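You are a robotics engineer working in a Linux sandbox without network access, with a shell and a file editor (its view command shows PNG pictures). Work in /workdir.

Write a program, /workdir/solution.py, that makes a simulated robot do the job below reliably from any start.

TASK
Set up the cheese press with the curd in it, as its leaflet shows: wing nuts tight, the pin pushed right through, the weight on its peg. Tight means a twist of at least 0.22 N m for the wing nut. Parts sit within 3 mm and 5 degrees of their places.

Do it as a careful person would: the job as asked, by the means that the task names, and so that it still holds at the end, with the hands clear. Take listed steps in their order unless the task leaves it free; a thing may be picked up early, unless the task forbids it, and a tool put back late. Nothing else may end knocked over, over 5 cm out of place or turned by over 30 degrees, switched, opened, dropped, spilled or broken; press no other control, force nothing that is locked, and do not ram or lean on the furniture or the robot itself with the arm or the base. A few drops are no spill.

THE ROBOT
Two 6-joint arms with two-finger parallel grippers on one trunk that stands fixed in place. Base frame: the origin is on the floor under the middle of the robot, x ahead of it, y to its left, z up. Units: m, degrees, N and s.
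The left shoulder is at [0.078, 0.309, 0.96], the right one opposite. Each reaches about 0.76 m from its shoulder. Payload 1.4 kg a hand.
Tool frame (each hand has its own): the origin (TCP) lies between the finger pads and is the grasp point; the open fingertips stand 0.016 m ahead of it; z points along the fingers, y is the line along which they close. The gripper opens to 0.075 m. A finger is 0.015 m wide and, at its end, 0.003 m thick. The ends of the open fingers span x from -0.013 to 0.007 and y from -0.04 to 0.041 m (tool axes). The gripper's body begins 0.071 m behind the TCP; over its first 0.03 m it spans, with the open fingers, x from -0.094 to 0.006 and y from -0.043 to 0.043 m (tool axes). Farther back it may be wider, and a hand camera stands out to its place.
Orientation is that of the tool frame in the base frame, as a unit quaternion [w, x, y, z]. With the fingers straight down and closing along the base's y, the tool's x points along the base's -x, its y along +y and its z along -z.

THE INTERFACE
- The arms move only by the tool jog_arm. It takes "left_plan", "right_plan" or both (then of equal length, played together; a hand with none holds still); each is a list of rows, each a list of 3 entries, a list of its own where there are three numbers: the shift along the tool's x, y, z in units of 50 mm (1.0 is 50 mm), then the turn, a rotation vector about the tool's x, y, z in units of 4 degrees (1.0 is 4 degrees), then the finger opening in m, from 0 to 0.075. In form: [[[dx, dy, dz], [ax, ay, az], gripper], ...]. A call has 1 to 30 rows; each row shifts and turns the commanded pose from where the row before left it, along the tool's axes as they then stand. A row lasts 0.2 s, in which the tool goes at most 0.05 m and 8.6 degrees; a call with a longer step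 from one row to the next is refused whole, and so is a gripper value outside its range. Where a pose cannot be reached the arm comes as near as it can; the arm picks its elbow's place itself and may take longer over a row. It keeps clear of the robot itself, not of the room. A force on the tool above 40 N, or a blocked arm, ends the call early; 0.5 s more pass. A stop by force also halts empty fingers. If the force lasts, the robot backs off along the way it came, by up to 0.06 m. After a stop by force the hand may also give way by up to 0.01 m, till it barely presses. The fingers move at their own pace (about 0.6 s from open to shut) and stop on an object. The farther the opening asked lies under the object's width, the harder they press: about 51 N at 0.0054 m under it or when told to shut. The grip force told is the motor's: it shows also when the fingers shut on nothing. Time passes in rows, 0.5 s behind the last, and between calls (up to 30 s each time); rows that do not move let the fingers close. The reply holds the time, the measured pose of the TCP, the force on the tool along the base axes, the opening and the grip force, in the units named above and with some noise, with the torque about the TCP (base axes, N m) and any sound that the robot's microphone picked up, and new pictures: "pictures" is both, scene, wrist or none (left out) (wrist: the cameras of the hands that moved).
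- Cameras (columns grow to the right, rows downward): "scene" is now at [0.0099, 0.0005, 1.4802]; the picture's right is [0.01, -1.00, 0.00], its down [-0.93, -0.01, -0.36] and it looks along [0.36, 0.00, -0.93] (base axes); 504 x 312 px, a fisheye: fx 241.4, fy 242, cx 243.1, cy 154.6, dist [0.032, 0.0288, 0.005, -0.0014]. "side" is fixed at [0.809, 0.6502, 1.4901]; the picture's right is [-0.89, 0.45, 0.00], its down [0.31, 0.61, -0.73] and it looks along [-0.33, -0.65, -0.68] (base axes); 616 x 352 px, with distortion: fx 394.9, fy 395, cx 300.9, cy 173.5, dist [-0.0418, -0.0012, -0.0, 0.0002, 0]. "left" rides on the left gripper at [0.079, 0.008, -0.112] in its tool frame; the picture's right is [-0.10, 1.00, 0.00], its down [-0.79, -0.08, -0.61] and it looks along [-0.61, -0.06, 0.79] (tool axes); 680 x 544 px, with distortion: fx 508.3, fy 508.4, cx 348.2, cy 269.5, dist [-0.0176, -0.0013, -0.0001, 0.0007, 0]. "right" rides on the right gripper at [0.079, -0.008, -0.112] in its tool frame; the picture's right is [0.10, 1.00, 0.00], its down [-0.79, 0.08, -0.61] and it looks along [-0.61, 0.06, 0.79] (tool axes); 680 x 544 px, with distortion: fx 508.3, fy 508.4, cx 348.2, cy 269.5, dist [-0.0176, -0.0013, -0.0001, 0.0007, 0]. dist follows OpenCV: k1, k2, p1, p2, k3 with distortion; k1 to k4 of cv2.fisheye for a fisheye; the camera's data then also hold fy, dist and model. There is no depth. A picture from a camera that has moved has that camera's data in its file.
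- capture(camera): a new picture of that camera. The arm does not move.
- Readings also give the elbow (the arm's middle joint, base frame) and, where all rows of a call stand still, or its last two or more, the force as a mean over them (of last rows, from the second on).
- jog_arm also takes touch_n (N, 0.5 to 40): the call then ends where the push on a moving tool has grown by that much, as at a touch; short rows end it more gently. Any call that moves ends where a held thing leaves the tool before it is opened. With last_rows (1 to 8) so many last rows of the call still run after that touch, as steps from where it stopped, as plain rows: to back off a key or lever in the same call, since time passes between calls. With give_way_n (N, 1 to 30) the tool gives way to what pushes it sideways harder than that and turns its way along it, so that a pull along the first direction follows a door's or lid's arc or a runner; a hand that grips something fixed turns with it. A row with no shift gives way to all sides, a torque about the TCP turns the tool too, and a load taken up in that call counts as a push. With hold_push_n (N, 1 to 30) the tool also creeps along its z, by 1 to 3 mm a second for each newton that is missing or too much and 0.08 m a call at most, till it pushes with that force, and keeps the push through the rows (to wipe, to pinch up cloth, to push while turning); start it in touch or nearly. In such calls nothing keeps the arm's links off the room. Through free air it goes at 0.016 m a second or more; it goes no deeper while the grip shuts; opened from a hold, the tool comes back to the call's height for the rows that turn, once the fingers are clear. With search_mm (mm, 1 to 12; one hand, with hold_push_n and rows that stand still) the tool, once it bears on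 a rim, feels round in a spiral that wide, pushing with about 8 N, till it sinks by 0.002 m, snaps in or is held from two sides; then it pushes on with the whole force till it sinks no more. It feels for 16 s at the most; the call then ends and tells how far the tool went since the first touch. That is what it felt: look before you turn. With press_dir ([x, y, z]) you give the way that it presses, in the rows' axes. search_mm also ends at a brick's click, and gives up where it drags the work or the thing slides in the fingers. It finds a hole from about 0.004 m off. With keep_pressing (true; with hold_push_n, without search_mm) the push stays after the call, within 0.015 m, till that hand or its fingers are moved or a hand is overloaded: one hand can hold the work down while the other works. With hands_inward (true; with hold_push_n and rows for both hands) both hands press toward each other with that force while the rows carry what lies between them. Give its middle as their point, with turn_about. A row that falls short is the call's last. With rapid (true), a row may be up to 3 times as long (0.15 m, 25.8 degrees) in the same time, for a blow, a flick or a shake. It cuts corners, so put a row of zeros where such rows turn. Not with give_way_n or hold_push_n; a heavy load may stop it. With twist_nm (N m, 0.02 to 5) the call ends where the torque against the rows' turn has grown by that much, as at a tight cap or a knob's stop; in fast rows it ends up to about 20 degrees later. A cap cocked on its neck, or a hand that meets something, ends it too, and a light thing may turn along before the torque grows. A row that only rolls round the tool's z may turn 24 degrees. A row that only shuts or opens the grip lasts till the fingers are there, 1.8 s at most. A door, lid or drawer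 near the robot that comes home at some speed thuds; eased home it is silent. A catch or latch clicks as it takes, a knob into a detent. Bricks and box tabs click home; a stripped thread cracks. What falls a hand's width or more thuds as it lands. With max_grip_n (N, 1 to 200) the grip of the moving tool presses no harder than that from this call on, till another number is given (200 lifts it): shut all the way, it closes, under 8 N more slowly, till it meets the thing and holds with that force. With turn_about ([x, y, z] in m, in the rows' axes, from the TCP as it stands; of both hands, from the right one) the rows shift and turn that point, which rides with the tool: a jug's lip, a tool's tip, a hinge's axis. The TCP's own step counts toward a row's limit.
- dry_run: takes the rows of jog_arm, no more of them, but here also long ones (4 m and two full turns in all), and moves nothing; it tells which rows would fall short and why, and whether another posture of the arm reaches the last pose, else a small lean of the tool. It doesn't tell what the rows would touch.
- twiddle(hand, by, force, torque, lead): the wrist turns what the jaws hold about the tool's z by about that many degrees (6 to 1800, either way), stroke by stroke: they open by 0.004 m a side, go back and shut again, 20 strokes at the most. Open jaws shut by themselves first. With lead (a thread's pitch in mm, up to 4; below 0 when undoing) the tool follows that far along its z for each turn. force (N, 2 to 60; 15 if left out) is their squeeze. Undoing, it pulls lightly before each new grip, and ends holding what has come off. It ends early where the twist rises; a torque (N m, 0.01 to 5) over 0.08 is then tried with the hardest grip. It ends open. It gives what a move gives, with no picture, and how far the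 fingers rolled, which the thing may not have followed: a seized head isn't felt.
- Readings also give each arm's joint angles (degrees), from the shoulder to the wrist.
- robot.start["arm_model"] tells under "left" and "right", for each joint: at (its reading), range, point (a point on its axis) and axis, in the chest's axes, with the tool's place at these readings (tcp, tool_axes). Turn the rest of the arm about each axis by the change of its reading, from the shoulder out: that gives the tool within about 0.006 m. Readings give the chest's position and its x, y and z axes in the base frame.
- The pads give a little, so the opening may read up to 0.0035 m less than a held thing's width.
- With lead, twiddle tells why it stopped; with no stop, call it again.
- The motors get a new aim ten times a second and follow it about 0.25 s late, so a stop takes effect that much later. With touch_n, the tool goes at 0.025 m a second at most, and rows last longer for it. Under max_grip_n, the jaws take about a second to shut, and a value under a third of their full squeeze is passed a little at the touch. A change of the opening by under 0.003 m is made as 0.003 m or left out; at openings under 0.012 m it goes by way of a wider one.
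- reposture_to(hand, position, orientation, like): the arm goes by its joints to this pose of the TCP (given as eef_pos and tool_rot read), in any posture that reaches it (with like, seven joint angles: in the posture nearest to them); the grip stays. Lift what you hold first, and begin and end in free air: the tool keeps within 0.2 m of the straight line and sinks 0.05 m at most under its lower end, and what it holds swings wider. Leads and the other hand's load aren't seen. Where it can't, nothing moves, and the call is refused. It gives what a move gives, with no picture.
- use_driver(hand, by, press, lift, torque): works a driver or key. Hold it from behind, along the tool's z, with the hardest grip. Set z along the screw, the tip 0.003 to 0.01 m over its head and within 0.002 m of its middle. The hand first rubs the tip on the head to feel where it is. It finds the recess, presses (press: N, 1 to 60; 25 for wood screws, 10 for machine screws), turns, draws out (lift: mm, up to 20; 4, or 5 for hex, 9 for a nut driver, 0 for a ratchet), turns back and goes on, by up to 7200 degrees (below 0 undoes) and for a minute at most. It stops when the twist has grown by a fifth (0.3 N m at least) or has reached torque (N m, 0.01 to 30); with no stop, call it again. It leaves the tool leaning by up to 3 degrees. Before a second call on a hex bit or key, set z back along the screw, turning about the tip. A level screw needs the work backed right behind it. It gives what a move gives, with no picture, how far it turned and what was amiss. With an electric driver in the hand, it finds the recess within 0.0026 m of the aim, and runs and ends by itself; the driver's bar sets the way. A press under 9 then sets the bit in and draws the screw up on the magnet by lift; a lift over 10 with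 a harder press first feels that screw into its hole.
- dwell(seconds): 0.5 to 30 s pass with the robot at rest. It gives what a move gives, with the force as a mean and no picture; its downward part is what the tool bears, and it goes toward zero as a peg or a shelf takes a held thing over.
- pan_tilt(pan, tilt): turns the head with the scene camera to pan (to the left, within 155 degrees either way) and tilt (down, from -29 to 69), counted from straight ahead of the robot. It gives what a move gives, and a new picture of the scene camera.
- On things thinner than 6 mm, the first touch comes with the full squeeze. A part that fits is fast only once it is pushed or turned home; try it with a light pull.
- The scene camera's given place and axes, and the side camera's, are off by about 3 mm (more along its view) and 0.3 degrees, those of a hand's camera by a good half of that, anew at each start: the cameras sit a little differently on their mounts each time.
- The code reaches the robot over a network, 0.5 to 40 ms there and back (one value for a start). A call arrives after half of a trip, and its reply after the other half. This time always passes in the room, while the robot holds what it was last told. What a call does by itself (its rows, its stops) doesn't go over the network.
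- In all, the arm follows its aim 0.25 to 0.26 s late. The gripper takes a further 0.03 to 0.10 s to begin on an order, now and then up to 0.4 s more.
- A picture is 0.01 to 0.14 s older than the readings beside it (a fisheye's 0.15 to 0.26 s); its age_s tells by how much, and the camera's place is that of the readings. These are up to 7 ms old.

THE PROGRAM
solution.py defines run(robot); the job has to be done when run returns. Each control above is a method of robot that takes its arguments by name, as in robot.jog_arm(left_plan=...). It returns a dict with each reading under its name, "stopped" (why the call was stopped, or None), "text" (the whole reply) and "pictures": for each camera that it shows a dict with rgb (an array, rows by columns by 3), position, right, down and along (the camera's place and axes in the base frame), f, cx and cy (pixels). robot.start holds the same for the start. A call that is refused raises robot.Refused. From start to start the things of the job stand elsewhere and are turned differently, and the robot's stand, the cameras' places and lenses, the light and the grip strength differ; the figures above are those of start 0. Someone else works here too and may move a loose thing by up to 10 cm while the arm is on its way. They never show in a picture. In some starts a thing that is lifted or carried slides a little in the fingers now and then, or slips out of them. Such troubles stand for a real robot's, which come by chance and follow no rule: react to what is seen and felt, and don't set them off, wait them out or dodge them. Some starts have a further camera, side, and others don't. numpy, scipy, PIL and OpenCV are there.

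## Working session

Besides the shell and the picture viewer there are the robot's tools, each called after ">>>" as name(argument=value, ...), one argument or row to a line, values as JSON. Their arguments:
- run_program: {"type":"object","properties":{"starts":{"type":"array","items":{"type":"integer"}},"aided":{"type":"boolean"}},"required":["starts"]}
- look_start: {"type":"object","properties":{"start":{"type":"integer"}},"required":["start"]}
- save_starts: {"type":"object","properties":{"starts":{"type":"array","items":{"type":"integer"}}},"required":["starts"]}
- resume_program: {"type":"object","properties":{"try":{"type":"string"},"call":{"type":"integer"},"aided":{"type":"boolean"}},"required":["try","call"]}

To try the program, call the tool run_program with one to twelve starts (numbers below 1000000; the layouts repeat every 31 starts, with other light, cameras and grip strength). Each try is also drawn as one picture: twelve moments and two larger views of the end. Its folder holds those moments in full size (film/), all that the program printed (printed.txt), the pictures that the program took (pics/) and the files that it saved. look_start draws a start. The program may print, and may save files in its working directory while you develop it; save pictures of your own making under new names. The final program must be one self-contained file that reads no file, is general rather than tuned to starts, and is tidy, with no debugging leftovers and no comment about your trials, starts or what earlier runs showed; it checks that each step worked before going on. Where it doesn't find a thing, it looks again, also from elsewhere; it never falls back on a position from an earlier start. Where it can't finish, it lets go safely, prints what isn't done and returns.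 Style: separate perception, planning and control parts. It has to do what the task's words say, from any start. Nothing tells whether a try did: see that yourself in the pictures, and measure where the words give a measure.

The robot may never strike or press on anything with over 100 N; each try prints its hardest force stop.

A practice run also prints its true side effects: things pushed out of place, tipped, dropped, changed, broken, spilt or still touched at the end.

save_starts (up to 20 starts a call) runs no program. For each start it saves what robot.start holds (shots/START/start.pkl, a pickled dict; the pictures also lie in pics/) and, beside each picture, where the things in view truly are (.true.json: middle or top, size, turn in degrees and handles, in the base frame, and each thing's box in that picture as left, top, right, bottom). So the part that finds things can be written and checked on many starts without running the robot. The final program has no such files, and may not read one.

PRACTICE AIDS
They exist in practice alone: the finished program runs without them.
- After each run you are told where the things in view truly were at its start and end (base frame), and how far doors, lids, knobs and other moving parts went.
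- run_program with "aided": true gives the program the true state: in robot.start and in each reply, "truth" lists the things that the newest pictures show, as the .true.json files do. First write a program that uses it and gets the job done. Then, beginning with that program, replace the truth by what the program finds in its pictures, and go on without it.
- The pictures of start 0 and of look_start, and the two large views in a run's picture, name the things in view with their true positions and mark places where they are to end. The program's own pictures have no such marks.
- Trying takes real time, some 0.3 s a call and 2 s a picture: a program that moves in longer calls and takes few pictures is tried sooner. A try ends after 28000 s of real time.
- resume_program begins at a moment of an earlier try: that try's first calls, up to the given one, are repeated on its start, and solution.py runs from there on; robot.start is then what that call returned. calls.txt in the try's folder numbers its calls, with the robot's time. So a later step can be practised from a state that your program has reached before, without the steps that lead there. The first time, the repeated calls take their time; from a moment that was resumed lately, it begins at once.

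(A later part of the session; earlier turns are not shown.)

View /workdir/tmp/a.png

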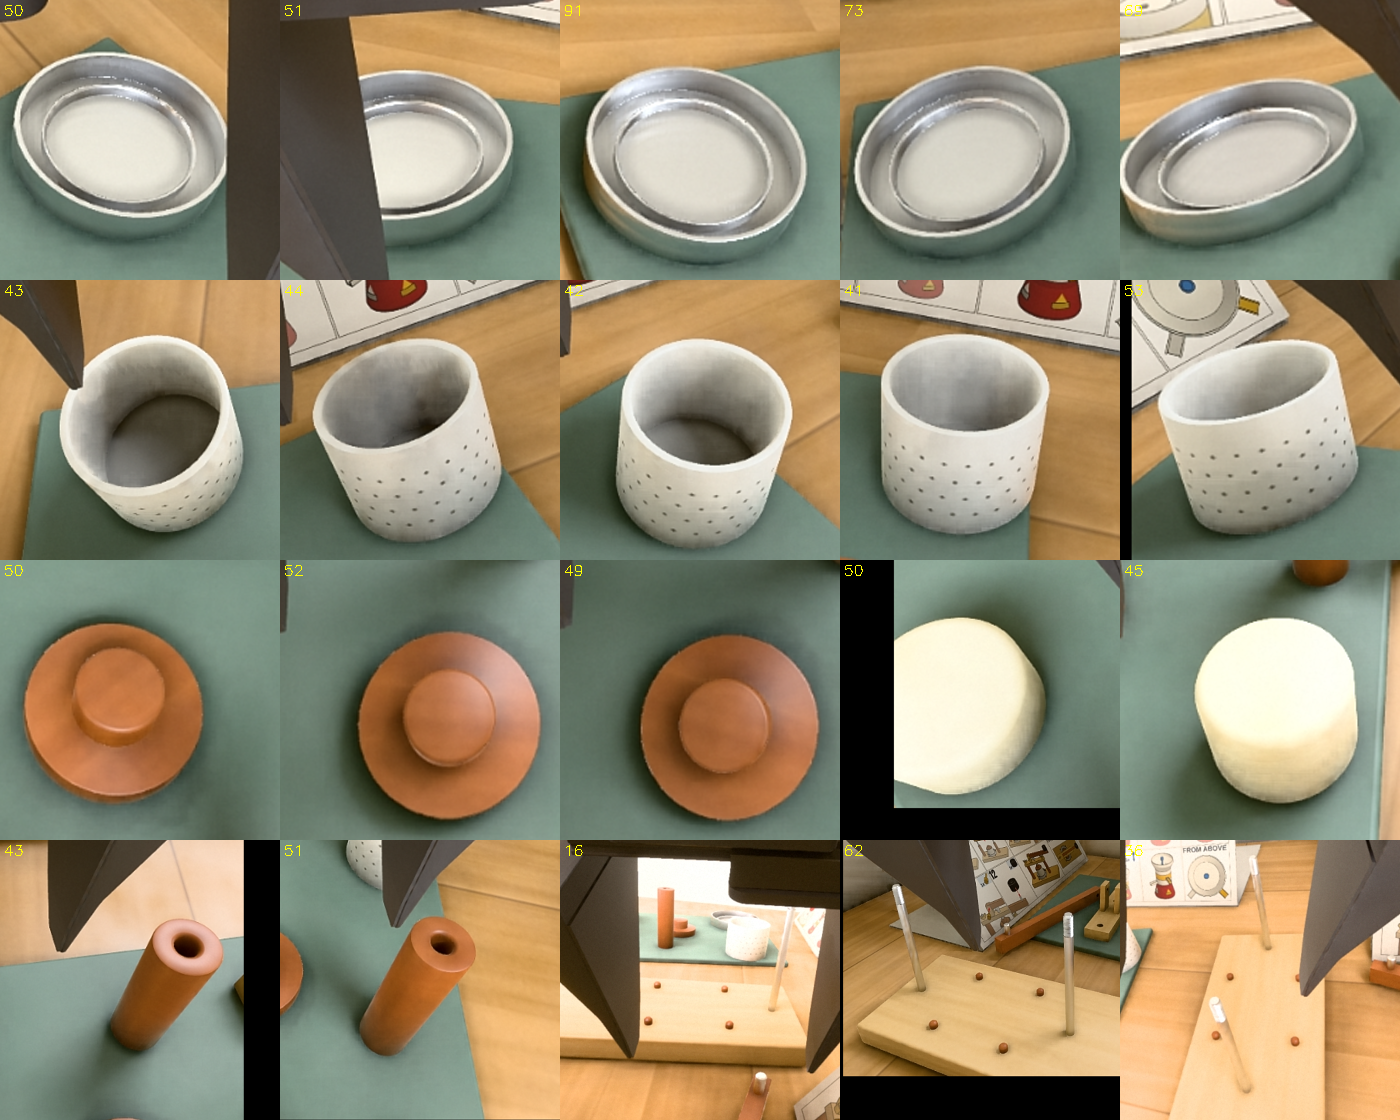

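```bash
cd /workdir; cat tmp/fit.py | head -70; cat > tmp/k.py <<'E'
import sys; sys.path.insert(0,'dev')
from xlib import *
np.set_printoptions(suppress=True,precision=3,linewidth=170)
st=pickle.load(open('shots/4/start.pkl','rb'))
L=pickle.load(open('runs/006_start4/log.pkl','rb'))
for h in('left','right'):
    k=Kin(st,h); D=[];T=[]
    for tag,r in L:
        if r.get('hand')!=h or r['stopped']: continue
        q,_=k.ik(np.array(r[h+'_eef_pos']),quat2R(r[h+'_tool_rot']),r['qcmd'])
        p,R,pts,ax=k.fk(q,True)
        tau=np.cross(ax,p-pts)@r[h+'_wrist_force']+ax@r[h+'_wrist_torque']
        D.append(r['qcmd']-q);T.append(tau)
    D=np.array(D);T=np.array(T)
    for j in range(6):
        A=np.c_[D[:,j],np.ones(len(D))]; c=np.linalg.lstsq(A,T[:,j],rcond=None)[0]
        print(h,j,c,'res',np.std(T[:,j]-A@c).round(3),'lead deg',np.degrees(np.percentile(D[:,j],[5,25,50,75,95])))
print(st['arm_model']['left'])
E
python3 tmp/k.py
```

```text
import sys; sys.path.insert(0,'dev')
from xlib import *
from scipy.optimize import least_squares
np.set_printoptions(suppress=True,precision=2,linewidth=170)
V,X=pickle.load(open('tmp/ba.pkl','rb'))
st=pickle.load(open('shots/4/start.pkl','rb'))
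K={h:Kin(st,h) for h in('left','right')}
D=[]
for i,v in enumerate(V):
    if v['nin']<100 or 'qcmd' not in v['r']: continue
    h=v['h']; k=K[h]; q=np.radians(v['r'][h+'_joint angles'])[k.J]
    p,R,pts,axs=k.fk(q,True)
    w=Rot.from_matrix(v['R']@v['cam'].R.T).as_rotvec(); dp=v['P']-v['cam'].p
    J=np.vstack([np.cross(axs,v['cam'].p-pts).T,axs.T])
    # gravity torque
    ms=[(1,(pts[1]+pts[2])/2,1.3),(2,(pts[2]+pts[3])/2,1.0),(3,(pts[3]+pts[4])/2,0.45),(4,pts[5],0.4),(5,p+R@[-0.035,0,-0.1],0.7)]
    tau=np.array([sum(np.cross(c-pts[j],[0,0,-9.81*m])@axs[j] for l,c,m in ms if l>=j) for j in range(6)])
    D.append((i,h,J,np.r_[dp,w],tau,np.degrees(q-v['r']['qcmd']),v['cam'].p,R,p))
def res(x,show=False):
    out=[]
    for i,h,J,y,tau,lag,cp,R,p in D:
        a=0 if h=='left' else 1
        off=x[a*6:a*6+6]; cam=x[12+a*6:18+a*6]; bl=x[24+a*6:30+a*6]; sag=x[36:42]; g=x[42:49]; bl2=x[49:55]
        s=np.clip(lag/np.array([0.3,1,1,0.7,0.7,0.8]),-1,1)
        dq=np.radians(off+bl*s+sag*tau+bl2*np.tanh(tau/0.1))
        m=J@dq+np.r_[R@cam[:3]/1000,R@np.radians(cam[3:])]
        c=cp-[0.45,0,0.8]
        m=m+np.r_[g[:3]/1000+np.cross(np.radians(g[3:6]),c)+g[6]/100*c,np.radians(g[3:6])]
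        e=y-m; e[:3]+=np.cross(e[3:],p-cp)
        e=np.r_[e[:3]*1000,np.degrees(e[3:])]
        if show: print(i,h[0],e,tau)
        out.append(e/[0.5,0.5,0.5,0.15,0.15,0.15])
    pri=np.r_[[2]*12,[1.7]*3,[0.17]*3,[1.7]*3,[0.17]*3,[0.5]*12,[0.1,0.3,0.3,1,1,1],[5]*3,[1]*3,2,[0.001,0.001,0.001,0.5,0.5,0.5]]
    return np.r_[np.ravel(out),x/pri]
x=least_squares(res,np.zeros(55),loss='soft_l1').x
r=res(x,True)
for n,a,b in (('offL',0,6),('offR',6,12),('camL',12,18),('camR',18,24),('blL',24,30),('blR',30,36),('sag',36,42),('gauge',42,49),('bl2',49,55)): print(n,x[a:b])
left 0 [-34.706   0.013] res 0.445 lead deg [-0.474 -0.339 -0.106  0.216  0.494]
left 1 [19.037  0.214] res 0.523 lead deg [-1.917 -1.249  0.015  1.31   1.71 ]
left 2 [-94.843  -0.411] res 0.775 lead deg [-1.705 -1.354 -0.447  0.628  1.01 ]
left 3 [54.787  0.198] res 1.021 lead deg [-1.262 -0.979 -0.661  1.031  1.357]
left 4 [-3.703 -0.069] res 0.108 lead deg [-1.247 -1.004  0.697  1.124  1.375]
left 5 [-1.614  0.032] res 0.153 lead deg [-1.44  -1.049  0.699  1.106  1.456]
right 0 [-33.491  -0.053] res 0.426 lead deg [-0.705 -0.357 -0.06   0.364  0.581]
right 1 [31.115  0.38 ] res 0.531 lead deg [-2.095 -1.513 -0.557  1.025  1.39 ]
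right 2 [-101.658   -0.01 ] res 0.993 lead deg [-1.695 -1.082  0.062  0.976  1.273]
right 3 [58.092  0.078] res 1.391 lead deg [-1.222 -0.787  0.405  0.783  1.064]
right 4 [ 0.033 -0.004] res 0.155 lead deg [-1.105 -0.838 -0.445  0.845  1.077]
right 5 [-3.811 -0.025] res 0.198 lead deg [-1.444 -1.26  -0.504  1.175  1.444]
{'at': [-36.16, 5.42, 0.0, 95.97, 78.58, 89.93, -35.38], 'range': [[-148.0, 173.0], [-88.0, 118.0], [0.0, 0.0], [2.0, 175.0], [-88.0, 88.0], [2.0, 178.0], [-118.0, 118.0]], 'point': [[0.06, 0.3, -0.0409], [0.0762, 0.3118, 0.0], [0.0762, 0.3118, 0.0], [0.0963, 0.3265, 0.2628], [0.2998, 0.4752, 0.2732], [0.3317, 0.4985, 0.1993], [0.2998, 0.4752, 0.1639]], 'axis': [[0.0, 0.0, -1.0], [-0.59, 0.8074, 0.0], [0.0, 0.0, 0.0], [-0.59, 0.8074, 0.0], [-0.59, 0.8074, 0.0], [0.8074, 0.59, 0.0005], [-0.0012, 0.0008, 1.0]], 'slides': [False, False, False, False, False, False, False], 'tcp': [0.256, 0.4745, 0.0329], 'tool_axes': [[-0.9999, -0.0135, -0.0012], [-0.0135, 0.9999, -0.0008], [0.0012, -0.0008, -1.0]]}
```

```bash
cd /workdir; cat > tmp/m.py <<'E'
import sys; sys.path.insert(0,'dev')
from xlib import *
ims=[]
for s in [0,2,5,7,11,13,16,19,21,25,28,30]:
    st=pickle.load(open(f'shots/{s}/start.pkl','rb'))
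    im=Cam(st['pictures']['scene']).top(0.74,(0.1,1.0),(-0.95,0.85),0.0035)[...,::-1].copy()
    cv2.putText(im,f"{s} {st['head pan, tilt']}",(3,15),0,0.5,(0,255,255),1); ims.append(im)
cv2.imwrite('tmp/a.png',np.vstack([np.hstack(ims[i:i+3]) for i in range(0,12,3)]))
p=st['pictures']['left']; print({k:v for k,v in p.items() if k!='rgb'})
E
python3 tmp/m.py; cat tmp/tab.py | head -40
```

```text
{'position': array([0.1909, 0.462 , 1.076 ]), 'right': array([ 0.0863,  0.9963, -0.0053]), 'down': array([ 0.7951, -0.0657,  0.603 ]), 'along': array([ 0.6004, -0.0562, -0.7977]), 'f': 508.3, 'cx': 348.2, 'cy': 269.5, 'fy': 508.4, 'dist': array([-0.0176, -0.0013, -0.0001,  0.0007,  0.    ]), 'model': 'radial', 'age_s': 0.049}
import sys; sys.path.insert(0,'tmp')
from truth import load
import pickle
names=['cheese press base','whey dish','cheese mould','cheese curd','round follower','press pillar','press plunger','press bridge','press lever','pivot pin','iron weight','wing nut','curd board','lever board']
T={s:load(s) for s in range(31)}
for n in names:
    print('==',n)
    o=[]
    for s in range(31):
        for x in T[s]:
            if x['name']==n:
                c=x['centre']; o.append('%d:(%d,%d,%d)y%d%s'%(s,c[0]*1000,c[1]*1000,c[2]*1000,x['yaw'],' T%d'%x['tilt'] if x['tilt'] else ''))
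    print('  '.join(o))
print(set(x['name'] for s in T for x in T[s]))
print(set((x['name'],tuple(x['size'])) for s in T for x in T[s]))
```

View /workdir/tmp/a.png

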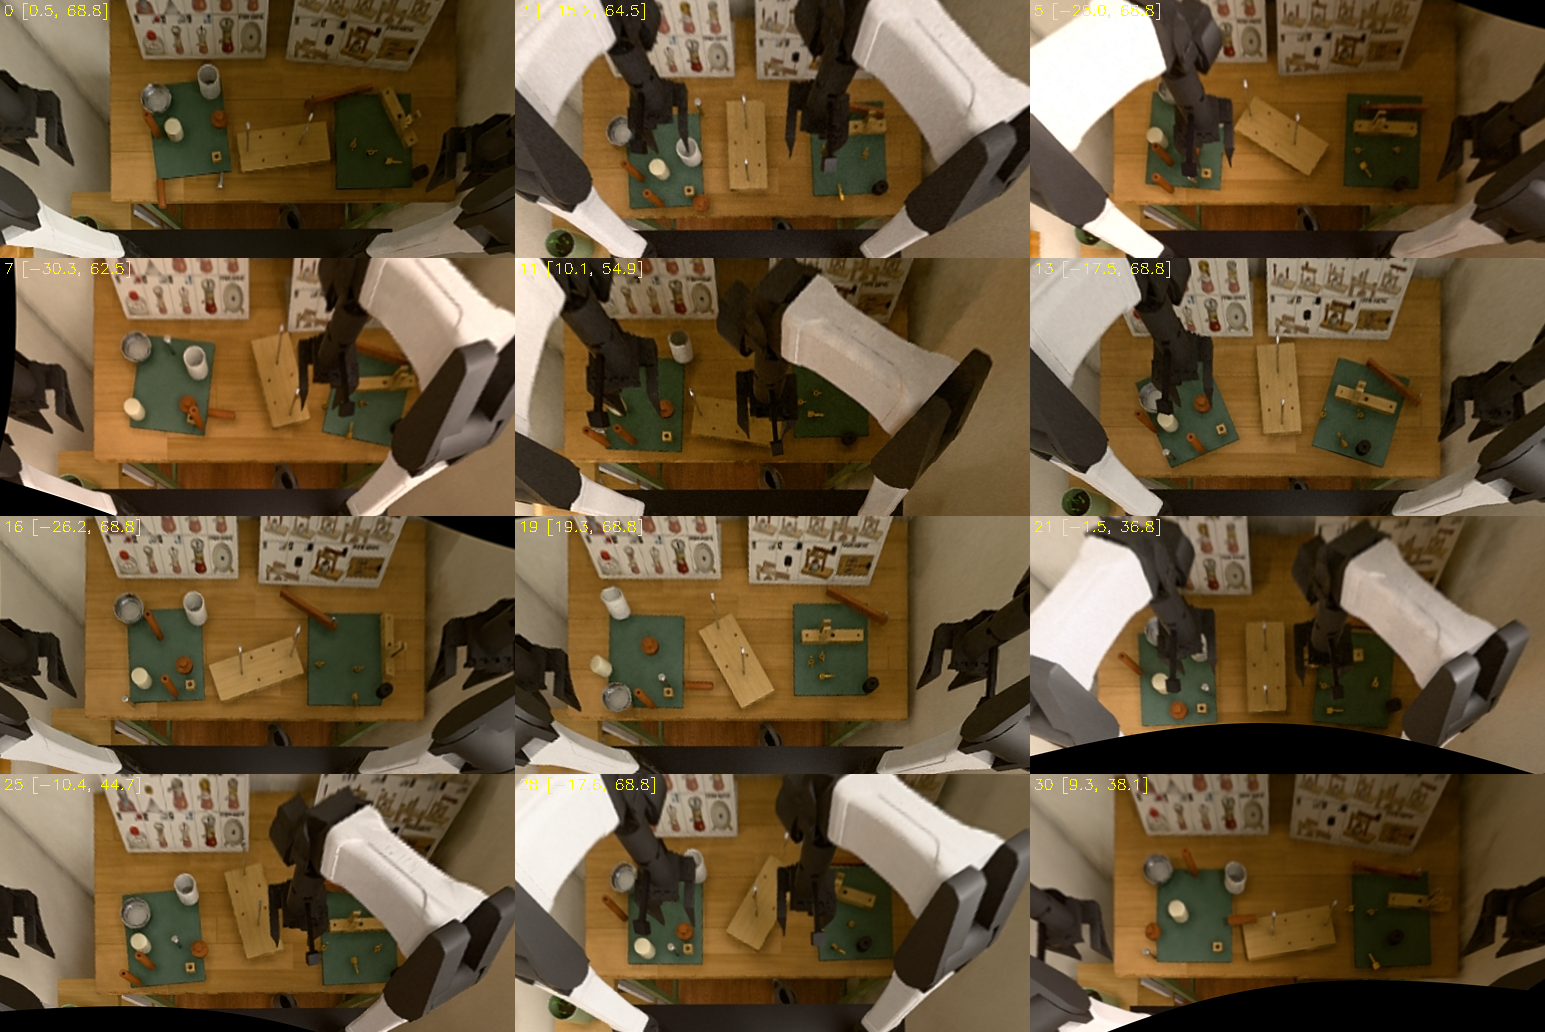

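```bash
mkdir -p /workdir/src; cd /workdir; cat > src/00_head.py <<'E'
"""Sets up the cheese press as its leaflet shows.

The file has five parts: geometry (shapes of the parts and of the robot), perception (where things
are), planning (how to take and place them), control (moving the arms) and the job itself.
Poses are 4x4 matrices; lengths are metres unless a table of sizes says millimetres.
"""
import itertools

import cv2
import numpy as np
from scipy.spatial import ConvexHull
from scipy.spatial.transform import Rotation

MM = 0.001
DEG = np.pi / 180
X, Y, Z = np.eye(3)
HANDS = ("left", "right")


class Trouble(Exception):
    """A step did not work out."""


# ======================================================================================
# Geometry
# ======================================================================================

def norm(v):
    return np.sqrt(np.sum(np.square(v), axis=-1))


def unit(v):
    return np.asarray(v) / np.maximum(norm(v), 1e-12)[..., None]


def rotation(vector):
    vector = np.asarray(vector, float)
    return Rotation.from_rotvec(vector.reshape(-1, 3)).as_matrix().reshape(vector.shape + (3,))


def rotation_vector(matrix):
    return Rotation.from_matrix(matrix[..., :3, :3]).as_rotvec()


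def pose_of(matrix=np.eye(3), place=(0, 0, 0)):
    matrix, place = np.asarray(matrix, float), np.asarray(place, float)
    out = np.zeros(np.broadcast_shapes(matrix.shape[:-2], place.shape[:-1]) + (4, 4))
    out[..., :3, :3], out[..., :3, 3], out[..., 3, 3] = matrix, place, 1
    return out


def shift(vector):
    return pose_of(place=vector)


def turn(vector, about=(0, 0, 0)):
    matrix, about = rotation(vector), np.asarray(about, float)
    return pose_of(matrix, about - (matrix @ about[..., None])[..., 0])


def inverse(pose):
    back = np.swapaxes(pose[..., :3, :3], -1, -2)
    return pose_of(back, -(back @ pose[..., :3, 3:])[..., 0])


def spin(pose, vectors):
    return vectors @ np.swapaxes(pose[..., :3, :3], -1, -2)


def carry(pose, points):
    points = np.asarray(points, float)
    return spin(pose, points) + (pose[..., None, :3, 3] if points.ndim > 1 else pose[..., :3, 3])


def angle_between(a, b):
    return np.arccos(np.clip(np.sum(unit(a) * unit(b), axis=-1), -1, 1))


def align(a, b):
    """The least rotation vector that turns direction a into direction b."""
    return unit(np.cross(a, b)) * angle_between(a, b)[..., None]


def spaced(low, high, step):
    """Middles of the equal pieces, about step long, from low to high."""
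    count = max(1, int(round(abs(high - low) / step)))
    return low + (high - low) * (np.arange(count) + 0.5) / count


def grid(*axes):
    return np.array(list(itertools.product(*axes)), float)


class Hull:
    """A convex solid, given by its corners in millimetres."""

    def __init__(self, corners, stuff=None):
        self.corners, self.stuff = np.array(corners, float) * MM, stuff
        self.hull = ConvexHull(self.corners)
        self.planes = np.unique(self.hull.equations.round(7), axis=0)

    def distance(self, points):
        beyond = points @ self.planes[:, :3].T + self.planes[:, 3]
        return beyond.max(axis=-1)

    def crossed(self, start, ray, grow):
        """Whether the stretches from start to start + ray pass through the solid."""
        room = grow - (start @ self.planes[:, :3].T + self.planes[:, 3])
        rate = ray @ self.planes[:, :3].T + 1e-12
        reach = room / rate
        return np.where(rate < 0, reach, 0).max(axis=1) < np.where(rate > 0, reach, 1).min(axis=1).clip(max=1)

    def edges(self, step):
        """Rows of point, tangent and the normals of the two faces that meet there."""
        hull, rows = self.hull, []
        for i, corners in enumerate(hull.simplices):
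            for k, j in enumerate(hull.neighbors[i]):
                first, second = hull.equations[i, :3], hull.equations[j, :3]
                if i < j and first @ second < 0.999:
                    a, b = self.corners[np.delete(corners, k)]
                    rows += [[a + (b - a) * t, unit(b - a), first, second] for t in spaced(0, 1, step / norm(b - a))]
        return rows

    def stations(self, step):
        return []

    def skin(self, step):
        """Rows of point and normal, spread over the faces."""
        rows = []
        for plane in self.planes:
            normal = plane[:3]
            face = self.corners[np.abs(self.corners @ normal + plane[3]) < 1e-6]
            u = unit(np.cross(normal, Z if abs(normal[2]) < 0.9 else X))
            v = np.cross(normal, u)
            flat = grid(*(spaced((face @ w).min(), (face @ w).max(), step) for w in (u, v)))
            points = flat @ [u, v] - plane[3] * normal
            rows += [[p, normal] for p in points[self.distance(points) < 1e-6]]
        return rows


class Tube:
    """A round solid with an optional bore, in millimetres, from low to high along its axis."""

    def __init__(self, diameter, low, high, stuff=None, bore=0, at=(0, 0, 0), axis=Z):
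        self.radius, self.bore, self.low, self.high = diameter / 2 * MM, bore / 2 * MM, low * MM, high * MM
        self.at, self.axis, self.stuff = np.array(at, float) * MM, axis, stuff
        rim = self.spokes(self.radius, self.radius / 2) * self.radius
        self.corners = np.vstack([self.at + rim + axis * h for h in (self.low, self.high)])

    def spokes(self, radius, step):
        angles = spaced(0, 2 * np.pi, min(step / radius, 30 * DEG))[:, None]
        return np.cos(angles) * np.roll(self.axis, 1) + np.sin(angles) * np.roll(self.axis, 2)

    def distance(self, points):
        points = points - self.at
        height = points @ self.axis
        out = np.sqrt(np.maximum(np.sum(points * points, axis=-1) - height * height, 0))
        across = np.maximum(out - self.radius, self.bore - out) if self.bore else out - self.radius
        along = np.maximum(self.low - height, height - self.high)
        return np.where((across > 0) & (along > 0), np.hypot(across, along), np.maximum(across, along))

    def crossed(self, start, ray, grow):
        start = start - self.at
        height, climb = start @ self.axis, ray @ self.axis + 1e-12
        ends = np.array([self.low - grow - height, self.high + grow - height]) / climb
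        first, last = ends.min(axis=0).clip(min=0), ends.max(axis=0).clip(max=1)
        start, ray = start - height[:, None] * self.axis, ray - climb[:, None] * self.axis
        nearest = np.clip(-np.sum(start * ray, axis=1) / (np.sum(ray * ray, axis=1) + 1e-12), first, last)
        out = [norm(start + ray * t[:, None]) for t in (first, nearest, last)]
        hollow = np.maximum(out[0], out[2]) < self.bore - grow if self.bore else False
        return (first < last) & (out[1] < self.radius + grow) & ~np.asarray(hollow)

    def circles(self, radius, facing, step):
        return [[self.at + spoke * radius + self.axis * height, np.cross(self.axis, spoke), self.axis * side,
                 spoke * facing]
                for height, side in ((self.low, -1), (self.high, 1)) for spoke in self.spokes(radius, step)]

    def edges(self, step):
        return self.circles(self.radius, 1, step) + (self.circles(self.bore, -1, step) if self.bore else [])

    def stations(self, step):
        """Rows of a point on the axis, the axis and the signed radius, for the two outlines."""
        return [np.r_[self.at + self.axis * h, self.axis, self.radius * side]
                for h in spaced(self.low, self.high, step) for side in (1, -1)]

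    def skin(self, step):
        rows = [[self.at + spoke * radius + self.axis * h, spoke * facing]
                for radius, facing in ((self.radius, 1), (self.bore, -1)) if radius > step * (facing < 0)
                for h in spaced(self.low, self.high, step) for spoke in self.spokes(radius, step)]
        return rows + [[self.at + spoke * radius + self.axis * height, self.axis * side]
                       for height, side in ((self.low, -1), (self.high, 1))
                       for radius in spaced(self.bore, self.radius, step) for spoke in self.spokes(radius, step)]


def box(x, y, z, stuff=None):
    return Hull(grid(x, y, z), stuff)


def both(half):
    return -half, half


class Shape:
    """Solids and the holes through them, with the edges and surface points that pictures show."""

    def __init__(self, solids, holes=(), step=4):
        self.solids, self.holes, step = solids, holes, step * MM
        self.corners = np.vstack([s.corners for s in solids])
        self.bounds = np.array([self.corners.min(axis=0), self.corners.max(axis=0)])
        self.middle = self.bounds.mean(axis=0)
        self.reach = norm(self.corners - self.middle).max()
        edges = [row for s in solids for row in s.edges(step)]
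        for point, tangent, first, second in (row for h in holes for row in h.circles(h.radius, -1, step / 2)):
            edges.append([point, tangent, first, first])
        edges = np.array(edges)
        self.edges = edges[self.distance(edges[:, 0] + 0.3 * MM * (edges[:, 2] + edges[:, 3])) > -0.1 * MM]
        self.stations = np.array([row for s in solids for row in s.stations(step)]).reshape(-1, 7)
        skin = [(row, s.stuff) for s in solids for row in s.skin(1.5 * step)]
        rows, stuffs = np.array([row for row, _ in skin]), np.array([stuff for _, stuff in skin])
        bare = self.distance(rows[:, 0] + MM * rows[:, 1]) > 0.5 * MM
        for hole in holes:
            bare &= hole.distance(rows[:, 0]) > MM
        self.skin, self.stuffs = rows[bare], stuffs[bare]
        self.points = np.vstack([self.edges[:, 0], self.skin[:, 0]])

    def distance(self, points):
        return np.min([s.distance(points) for s in self.solids], axis=0)

    def crossed(self, start, ray, grow):
        t = np.clip(np.sum((self.middle - start) * ray, axis=1) / np.sum(ray * ray, axis=1), 0, 1)
        near = norm(start + ray * t[:, None] - self.middle) < self.reach + grow
        if near.any():
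            near[near] = np.any([s.crossed(start[near], ray[near], grow) for s in self.solids], axis=0)
        return near

E
cat > src/10_parts.py <<'E'

# ---- The parts. Sizes in millimetres; z is up as a part sits in the press. ----

TABLE_TOP = 0.74
DECK = 25
RODS = (-125, 45)
PRESS_AXIS = -40
ROD_TOP = 155
BRIDGE_TOP = 16
PIVOT = (-32, 52)
LEVER_HOLE = (-105, 11)
LEVER_PEG = 105


def wing(side):
    outline = ((7, 3), (18.5, 8), (18.5, 16), (15, 18), (12, 17), (7, 11))
    return Hull([(side * x, y, z) for x, z in outline for y in both(1.75)], "brass")


SHAPES = {
    "board": Shape([box(both(160), both(130), (0, 10), "green")], step=10),
    "holder": Shape([box(both(15), both(15), (0, 16), "pale")], [Tube(15, 0, 16)]),
    "base": Shape([box(both(150), both(65), (0, DECK), "pale")]
                  + [Tube(8, DECK, ROD_TOP, at=(x, 0, 0)) for x in RODS]
                  + [Tube(7, DECK, DECK + 6, "red", at=(PRESS_AXIS + x, y, 0)) for x, y in grid(both(38), both(38))],
                  step=6),
    "dish": Shape([Tube(100, 0, 18, "steel", bore=95), Tube(95, 0, 2, "steel"), Tube(74, 2, 6, "steel", bore=70)],
                  step=6),
    "mould": Shape([Tube(67, 0, 52, "white", bore=60), Tube(60, 0, 3)], step=5),
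    "curd": Shape([Tube(54, 0, 40, "cream")]),
    "follower": Shape([Tube(58, 0, 12, "red"), Tube(26, 12, 26, "red")]),
    "pillar": Shape([Tube(26, 0, 92, "red", bore=10)], step=3),
    "bridge": Shape([box(both(104), both(19), (0, BRIDGE_TOP), "pale")]
                    + [box((PIVOT[0] - 10, PIVOT[0] + 10), (8 * s, 16 * s), (BRIDGE_TOP, 61), "pale") for s in (1, -1)],
                    [Tube(d, 0, BRIDGE_TOP, at=(x, 0, 0)) for x, d in ((-85, 10), (0, 15), (85, 10))]
                    + [Tube(7, *ends, at=(PIVOT[0], 0, PIVOT[1]), axis=Y) for ends in ((-16, -8), (8, 16))]),
    "nut": Shape([Tube(17, 0, 11, "brass", bore=8.5), wing(1), wing(-1)], step=2),
    "plunger": Shape([Tube(13, 0, 48), Tube(22, 48, 58, "steel")], step=2.5),
    "lever": Shape([box(both(115), both(7), (0, 22), "red"), Tube(8, 22, 38, "steel", at=(LEVER_PEG, 0, 0))],
                   [Tube(7, -7, 7, at=(LEVER_HOLE[0], 0, LEVER_HOLE[1]), axis=Y)]),
    "pin": Shape([Hull([(9.2 * np.cos(a), 9.2 * np.sin(a), z) for a in np.arange(6) * 60 * DEG for z in (0, 18)],
                       "brass"), Tube(6, -37, 0, "brass")], step=2.5),
    "weight": Shape([Tube(44, 0, 28, "dark", bore=10)], step=3),
}


# ---- The hand, in its tool frame. ----

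def finger(side):
    """A finger whose pad lies in the plane y = 0."""
    cuts = ((16, -3, 0, 2.5), (-14, -31, 0.5, 6.5), (-58, -80, 2.5, 24.6))
    rings = [grid((back, 7.5), (side * inner, side * outer), [z]) for z, back, inner, outer in cuts]
    return Shape([Hull(np.vstack(pair)) for pair in zip(rings, rings[1:])], step=5)


FINGERS = {side: finger(side) for side in (1, -1)}
PALM = Shape([box((-95, 7), both(43), (-86, -58)), Tube(58, -185, -86, at=(-44, 0, 0)),
              box((-15, 70), both(12), (-116, -104)), box((61, 97), both(26), (-128, -91))], step=8)

E
cat > src/15_chain.py <<'E'

class Chain:
    """Kinematics of one arm: a swivel, three parallel joints, a sideways joint and a roll."""

    JOINTS = [0, 1, 3, 4, 5, 6]

    def __init__(self, start, hand):
        model, chest = start["arm_model"][hand], np.array(start["chest position"])
        self.rest = np.array(model["at"])[self.JOINTS] * DEG
        self.limits = np.array(model["range"])[self.JOINTS] * DEG
        self.points = np.array(model["point"])[self.JOINTS] + chest
        self.axes = unit(np.array(model["axis"])[self.JOINTS])
        self.rest_pose = pose_of(Rotation.from_matrix(np.array(model["tool_axes"]).T).as_matrix(), model["tcp"] + chest)
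        self.foot = self.points[0]
        wrist = self.points[4] + self.axes[4] * ((self.points[5] - self.points[4]) @ self.axes[4])
        self.wrist_in_tool = carry(inverse(self.rest_pose), wrist)
        self.outward = np.cross(self.axes[1], Z)
        self.bends = np.array([self.flat(p, self.outward) for p in (*self.points[1:4], wrist)])

    def flat(self, point, outward):
        """A point of the arm's plane as a complex number: outward + i * up."""
        return np.sum((point - self.foot) * outward, axis=-1) + 1j * point[..., 2]

    def links(self, joints):
        """How each link has moved from its rest pose."""
        moves = turn(self.axes * (joints - self.rest)[..., None], self.points)
        for i in range(1, 6):
            moves[..., i, :, :] = moves[..., i - 1, :, :] @ moves[..., i, :, :]
        return moves

    def tool(self, joints):
        return self.links(joints)[..., 5, :, :] @ self.rest_pose

    def screws(self, joints):
        """Columns of the tool's twist (shift at the origin, turn) for each joint."""
        links = self.links(joints)
        axes, points = (links[:, :3, :3] @ self.axes[..., None])[..., 0], carry(links, self.points[:, None])[:, 0]
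        return np.hstack([np.cross(points, axes), axes]).T

    def solve(self, poses):
        """Joint angles for tool poses, elbow up; NaN where out of reach. Limits are not applied."""
        def signed(a, b, axis):
            return np.arctan2(np.sum(np.cross(a, b) * axis, axis=-1), np.sum(a * b, axis=-1))

        wrist = carry(poses, self.wrist_in_tool)
        outward = unit((wrist - self.foot) * [1, 1, 0])
        swivel = signed(self.outward, outward, self.axes[0])
        left = rotation(-swivel[..., None] * self.axes[0]) @ poses[..., :3, :3] @ self.rest_pose[:3, :3].T
        roll_axis, pitch_axis, side_axis = left @ self.axes[5], self.axes[3], self.axes[4]
        side = angle_between(roll_axis, pitch_axis) - angle_between(self.axes[5], pitch_axis)
        side = side * np.sign(np.cross(pitch_axis, self.axes[5]) @ side_axis)
        sideways = rotation(side[..., None] * side_axis)
        pitch = signed(np.cross(pitch_axis, sideways @ self.axes[5]), np.cross(pitch_axis, roll_axis), pitch_axis)
        rolled = np.swapaxes(rotation(pitch[..., None] * pitch_axis) @ sideways, -1, -2) @ left
        roll = signed(side_axis, rolled @ side_axis, self.axes[5])
        upper, fore, last = np.diff(self.bends)
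        span = self.flat(wrist, outward) - last * np.exp(-1j * pitch) - self.bends[0]
        cosine = (abs(upper) ** 2 + abs(span) ** 2 - abs(fore) ** 2) / (2 * abs(upper) * abs(span))
        elbow = abs(upper) * np.exp(1j * (np.angle(span) + np.arccos(np.clip(cosine, -1, 1))))
        first, second = np.angle(upper / elbow), np.angle(fore / (span - elbow))
        joints = self.rest + np.stack([swivel, first, second - first, pitch - second, side, roll], axis=-1)
        joints = (joints + np.pi) % (2 * np.pi) - np.pi
        return np.where((np.abs(cosine) < 1)[..., None], joints, np.nan)

    def spare(self, joints):
        """The least angle left to a joint's end; the elbow stays bent."""
        room = np.minimum(joints - self.limits[:, 0], self.limits[:, 1] - joints).min(axis=-1)
        return np.nan_to_num(np.minimum(room, joints[..., 2] - 24 * DEG), nan=-np.pi)

E
cat > build.sh <<'E'
#!/bin/bash
# usage: build.sh [extra files...]  -> solution.py (src + extras); lib.py is src only
cd /workdir; cat src/*.py > dev/lib.py; cat src/*.py "$@" > solution.py
E
chmod +x build.sh; cat src/*.py > dev/lib.py; cat > tmp/t.py <<'E'
import sys,time,pickle; sys.path.insert(0,'dev')
t=time.time()
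from lib import *
print(time.time()-t)
np.set_printoptions(suppress=True,precision=3,linewidth=170)
for n,s in SHAPES.items(): print(n,len(s.edges),len(s.stations),len(s.skin))
print(len(PALM.points),len(FINGERS[1].points))
for s in (4,7,11):
  st=pickle.load(open(f'shots/{s}/start.pkl','rb'))
  for h in HANDS:
    c=Chain(st,h)
    rng=np.random.default_rng(0)
    q=np.array([0,40,80,40,90,0])*DEG+rng.uniform(-1,1,(2000,6))*np.array([70,40,50,45,70,118])*DEG
    T=c.tool(q); t=time.time(); q2=c.solve(T); dt=time.time()-t
    e=np.abs(q2-q)/DEG
    T2=c.tool(np.nan_to_num(q2))
    print(h,np.nanpercentile(e,[50,99],axis=0),np.isnan(q2[:,0]).sum(),np.percentile(norm(T2[:,:3,3]-T[:,:3,3]),[50,99])*1000,dt)
E
python3 tmp/t.py
```

```text
0.5486235618591309
board 236 0 790
holder 128 0 92
base 376 96 1662
dish 330 10 467
mould 198 22 549
curd 84 20 330
follower 112 14 262
pillar 78 62 654
bridge 540 0 752
nut 165 12 200
plunger 72 46 288
lever 308 8 514
pin 102 30 222
weight 116 18 414
643 362
left [[0.003 0.008 0.014 0.009 0.001 0.003]
 [0.011 0.037 0.073 0.038 0.009 0.012]] 0 [0.052 0.097] 0.002567768096923828
right [[0.005 0.01  0.018 0.012 0.002 0.004]
 [0.014 0.043 0.087 0.048 0.013 0.018]] 0 [0.068 0.118] 0.002395153045654297
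left [[0.004 0.002 0.004 0.004 0.002 0.004]
 [0.009 0.011 0.021 0.018 0.009 0.014]] 0 [0.034 0.037] 0.0022661685943603516
right [[0.006 0.003 0.005 0.004 0.003 0.006]
 [0.013 0.014 0.028 0.019 0.011 0.016]] 0 [0.042 0.064] 0.0020852088928222656
left [[0.001 0.003 0.006 0.003 0.    0.001]
 [0.006 0.014 0.029 0.015 0.005 0.005]] 0 [0.021 0.038] 0.002268075942993164
right [[0.005 0.001 0.002 0.003 0.003 0.005]
 [0.011 0.006 0.013 0.019 0.011 0.017]] 0 [0.038 0.04 ] 0.0021653175354003906
```

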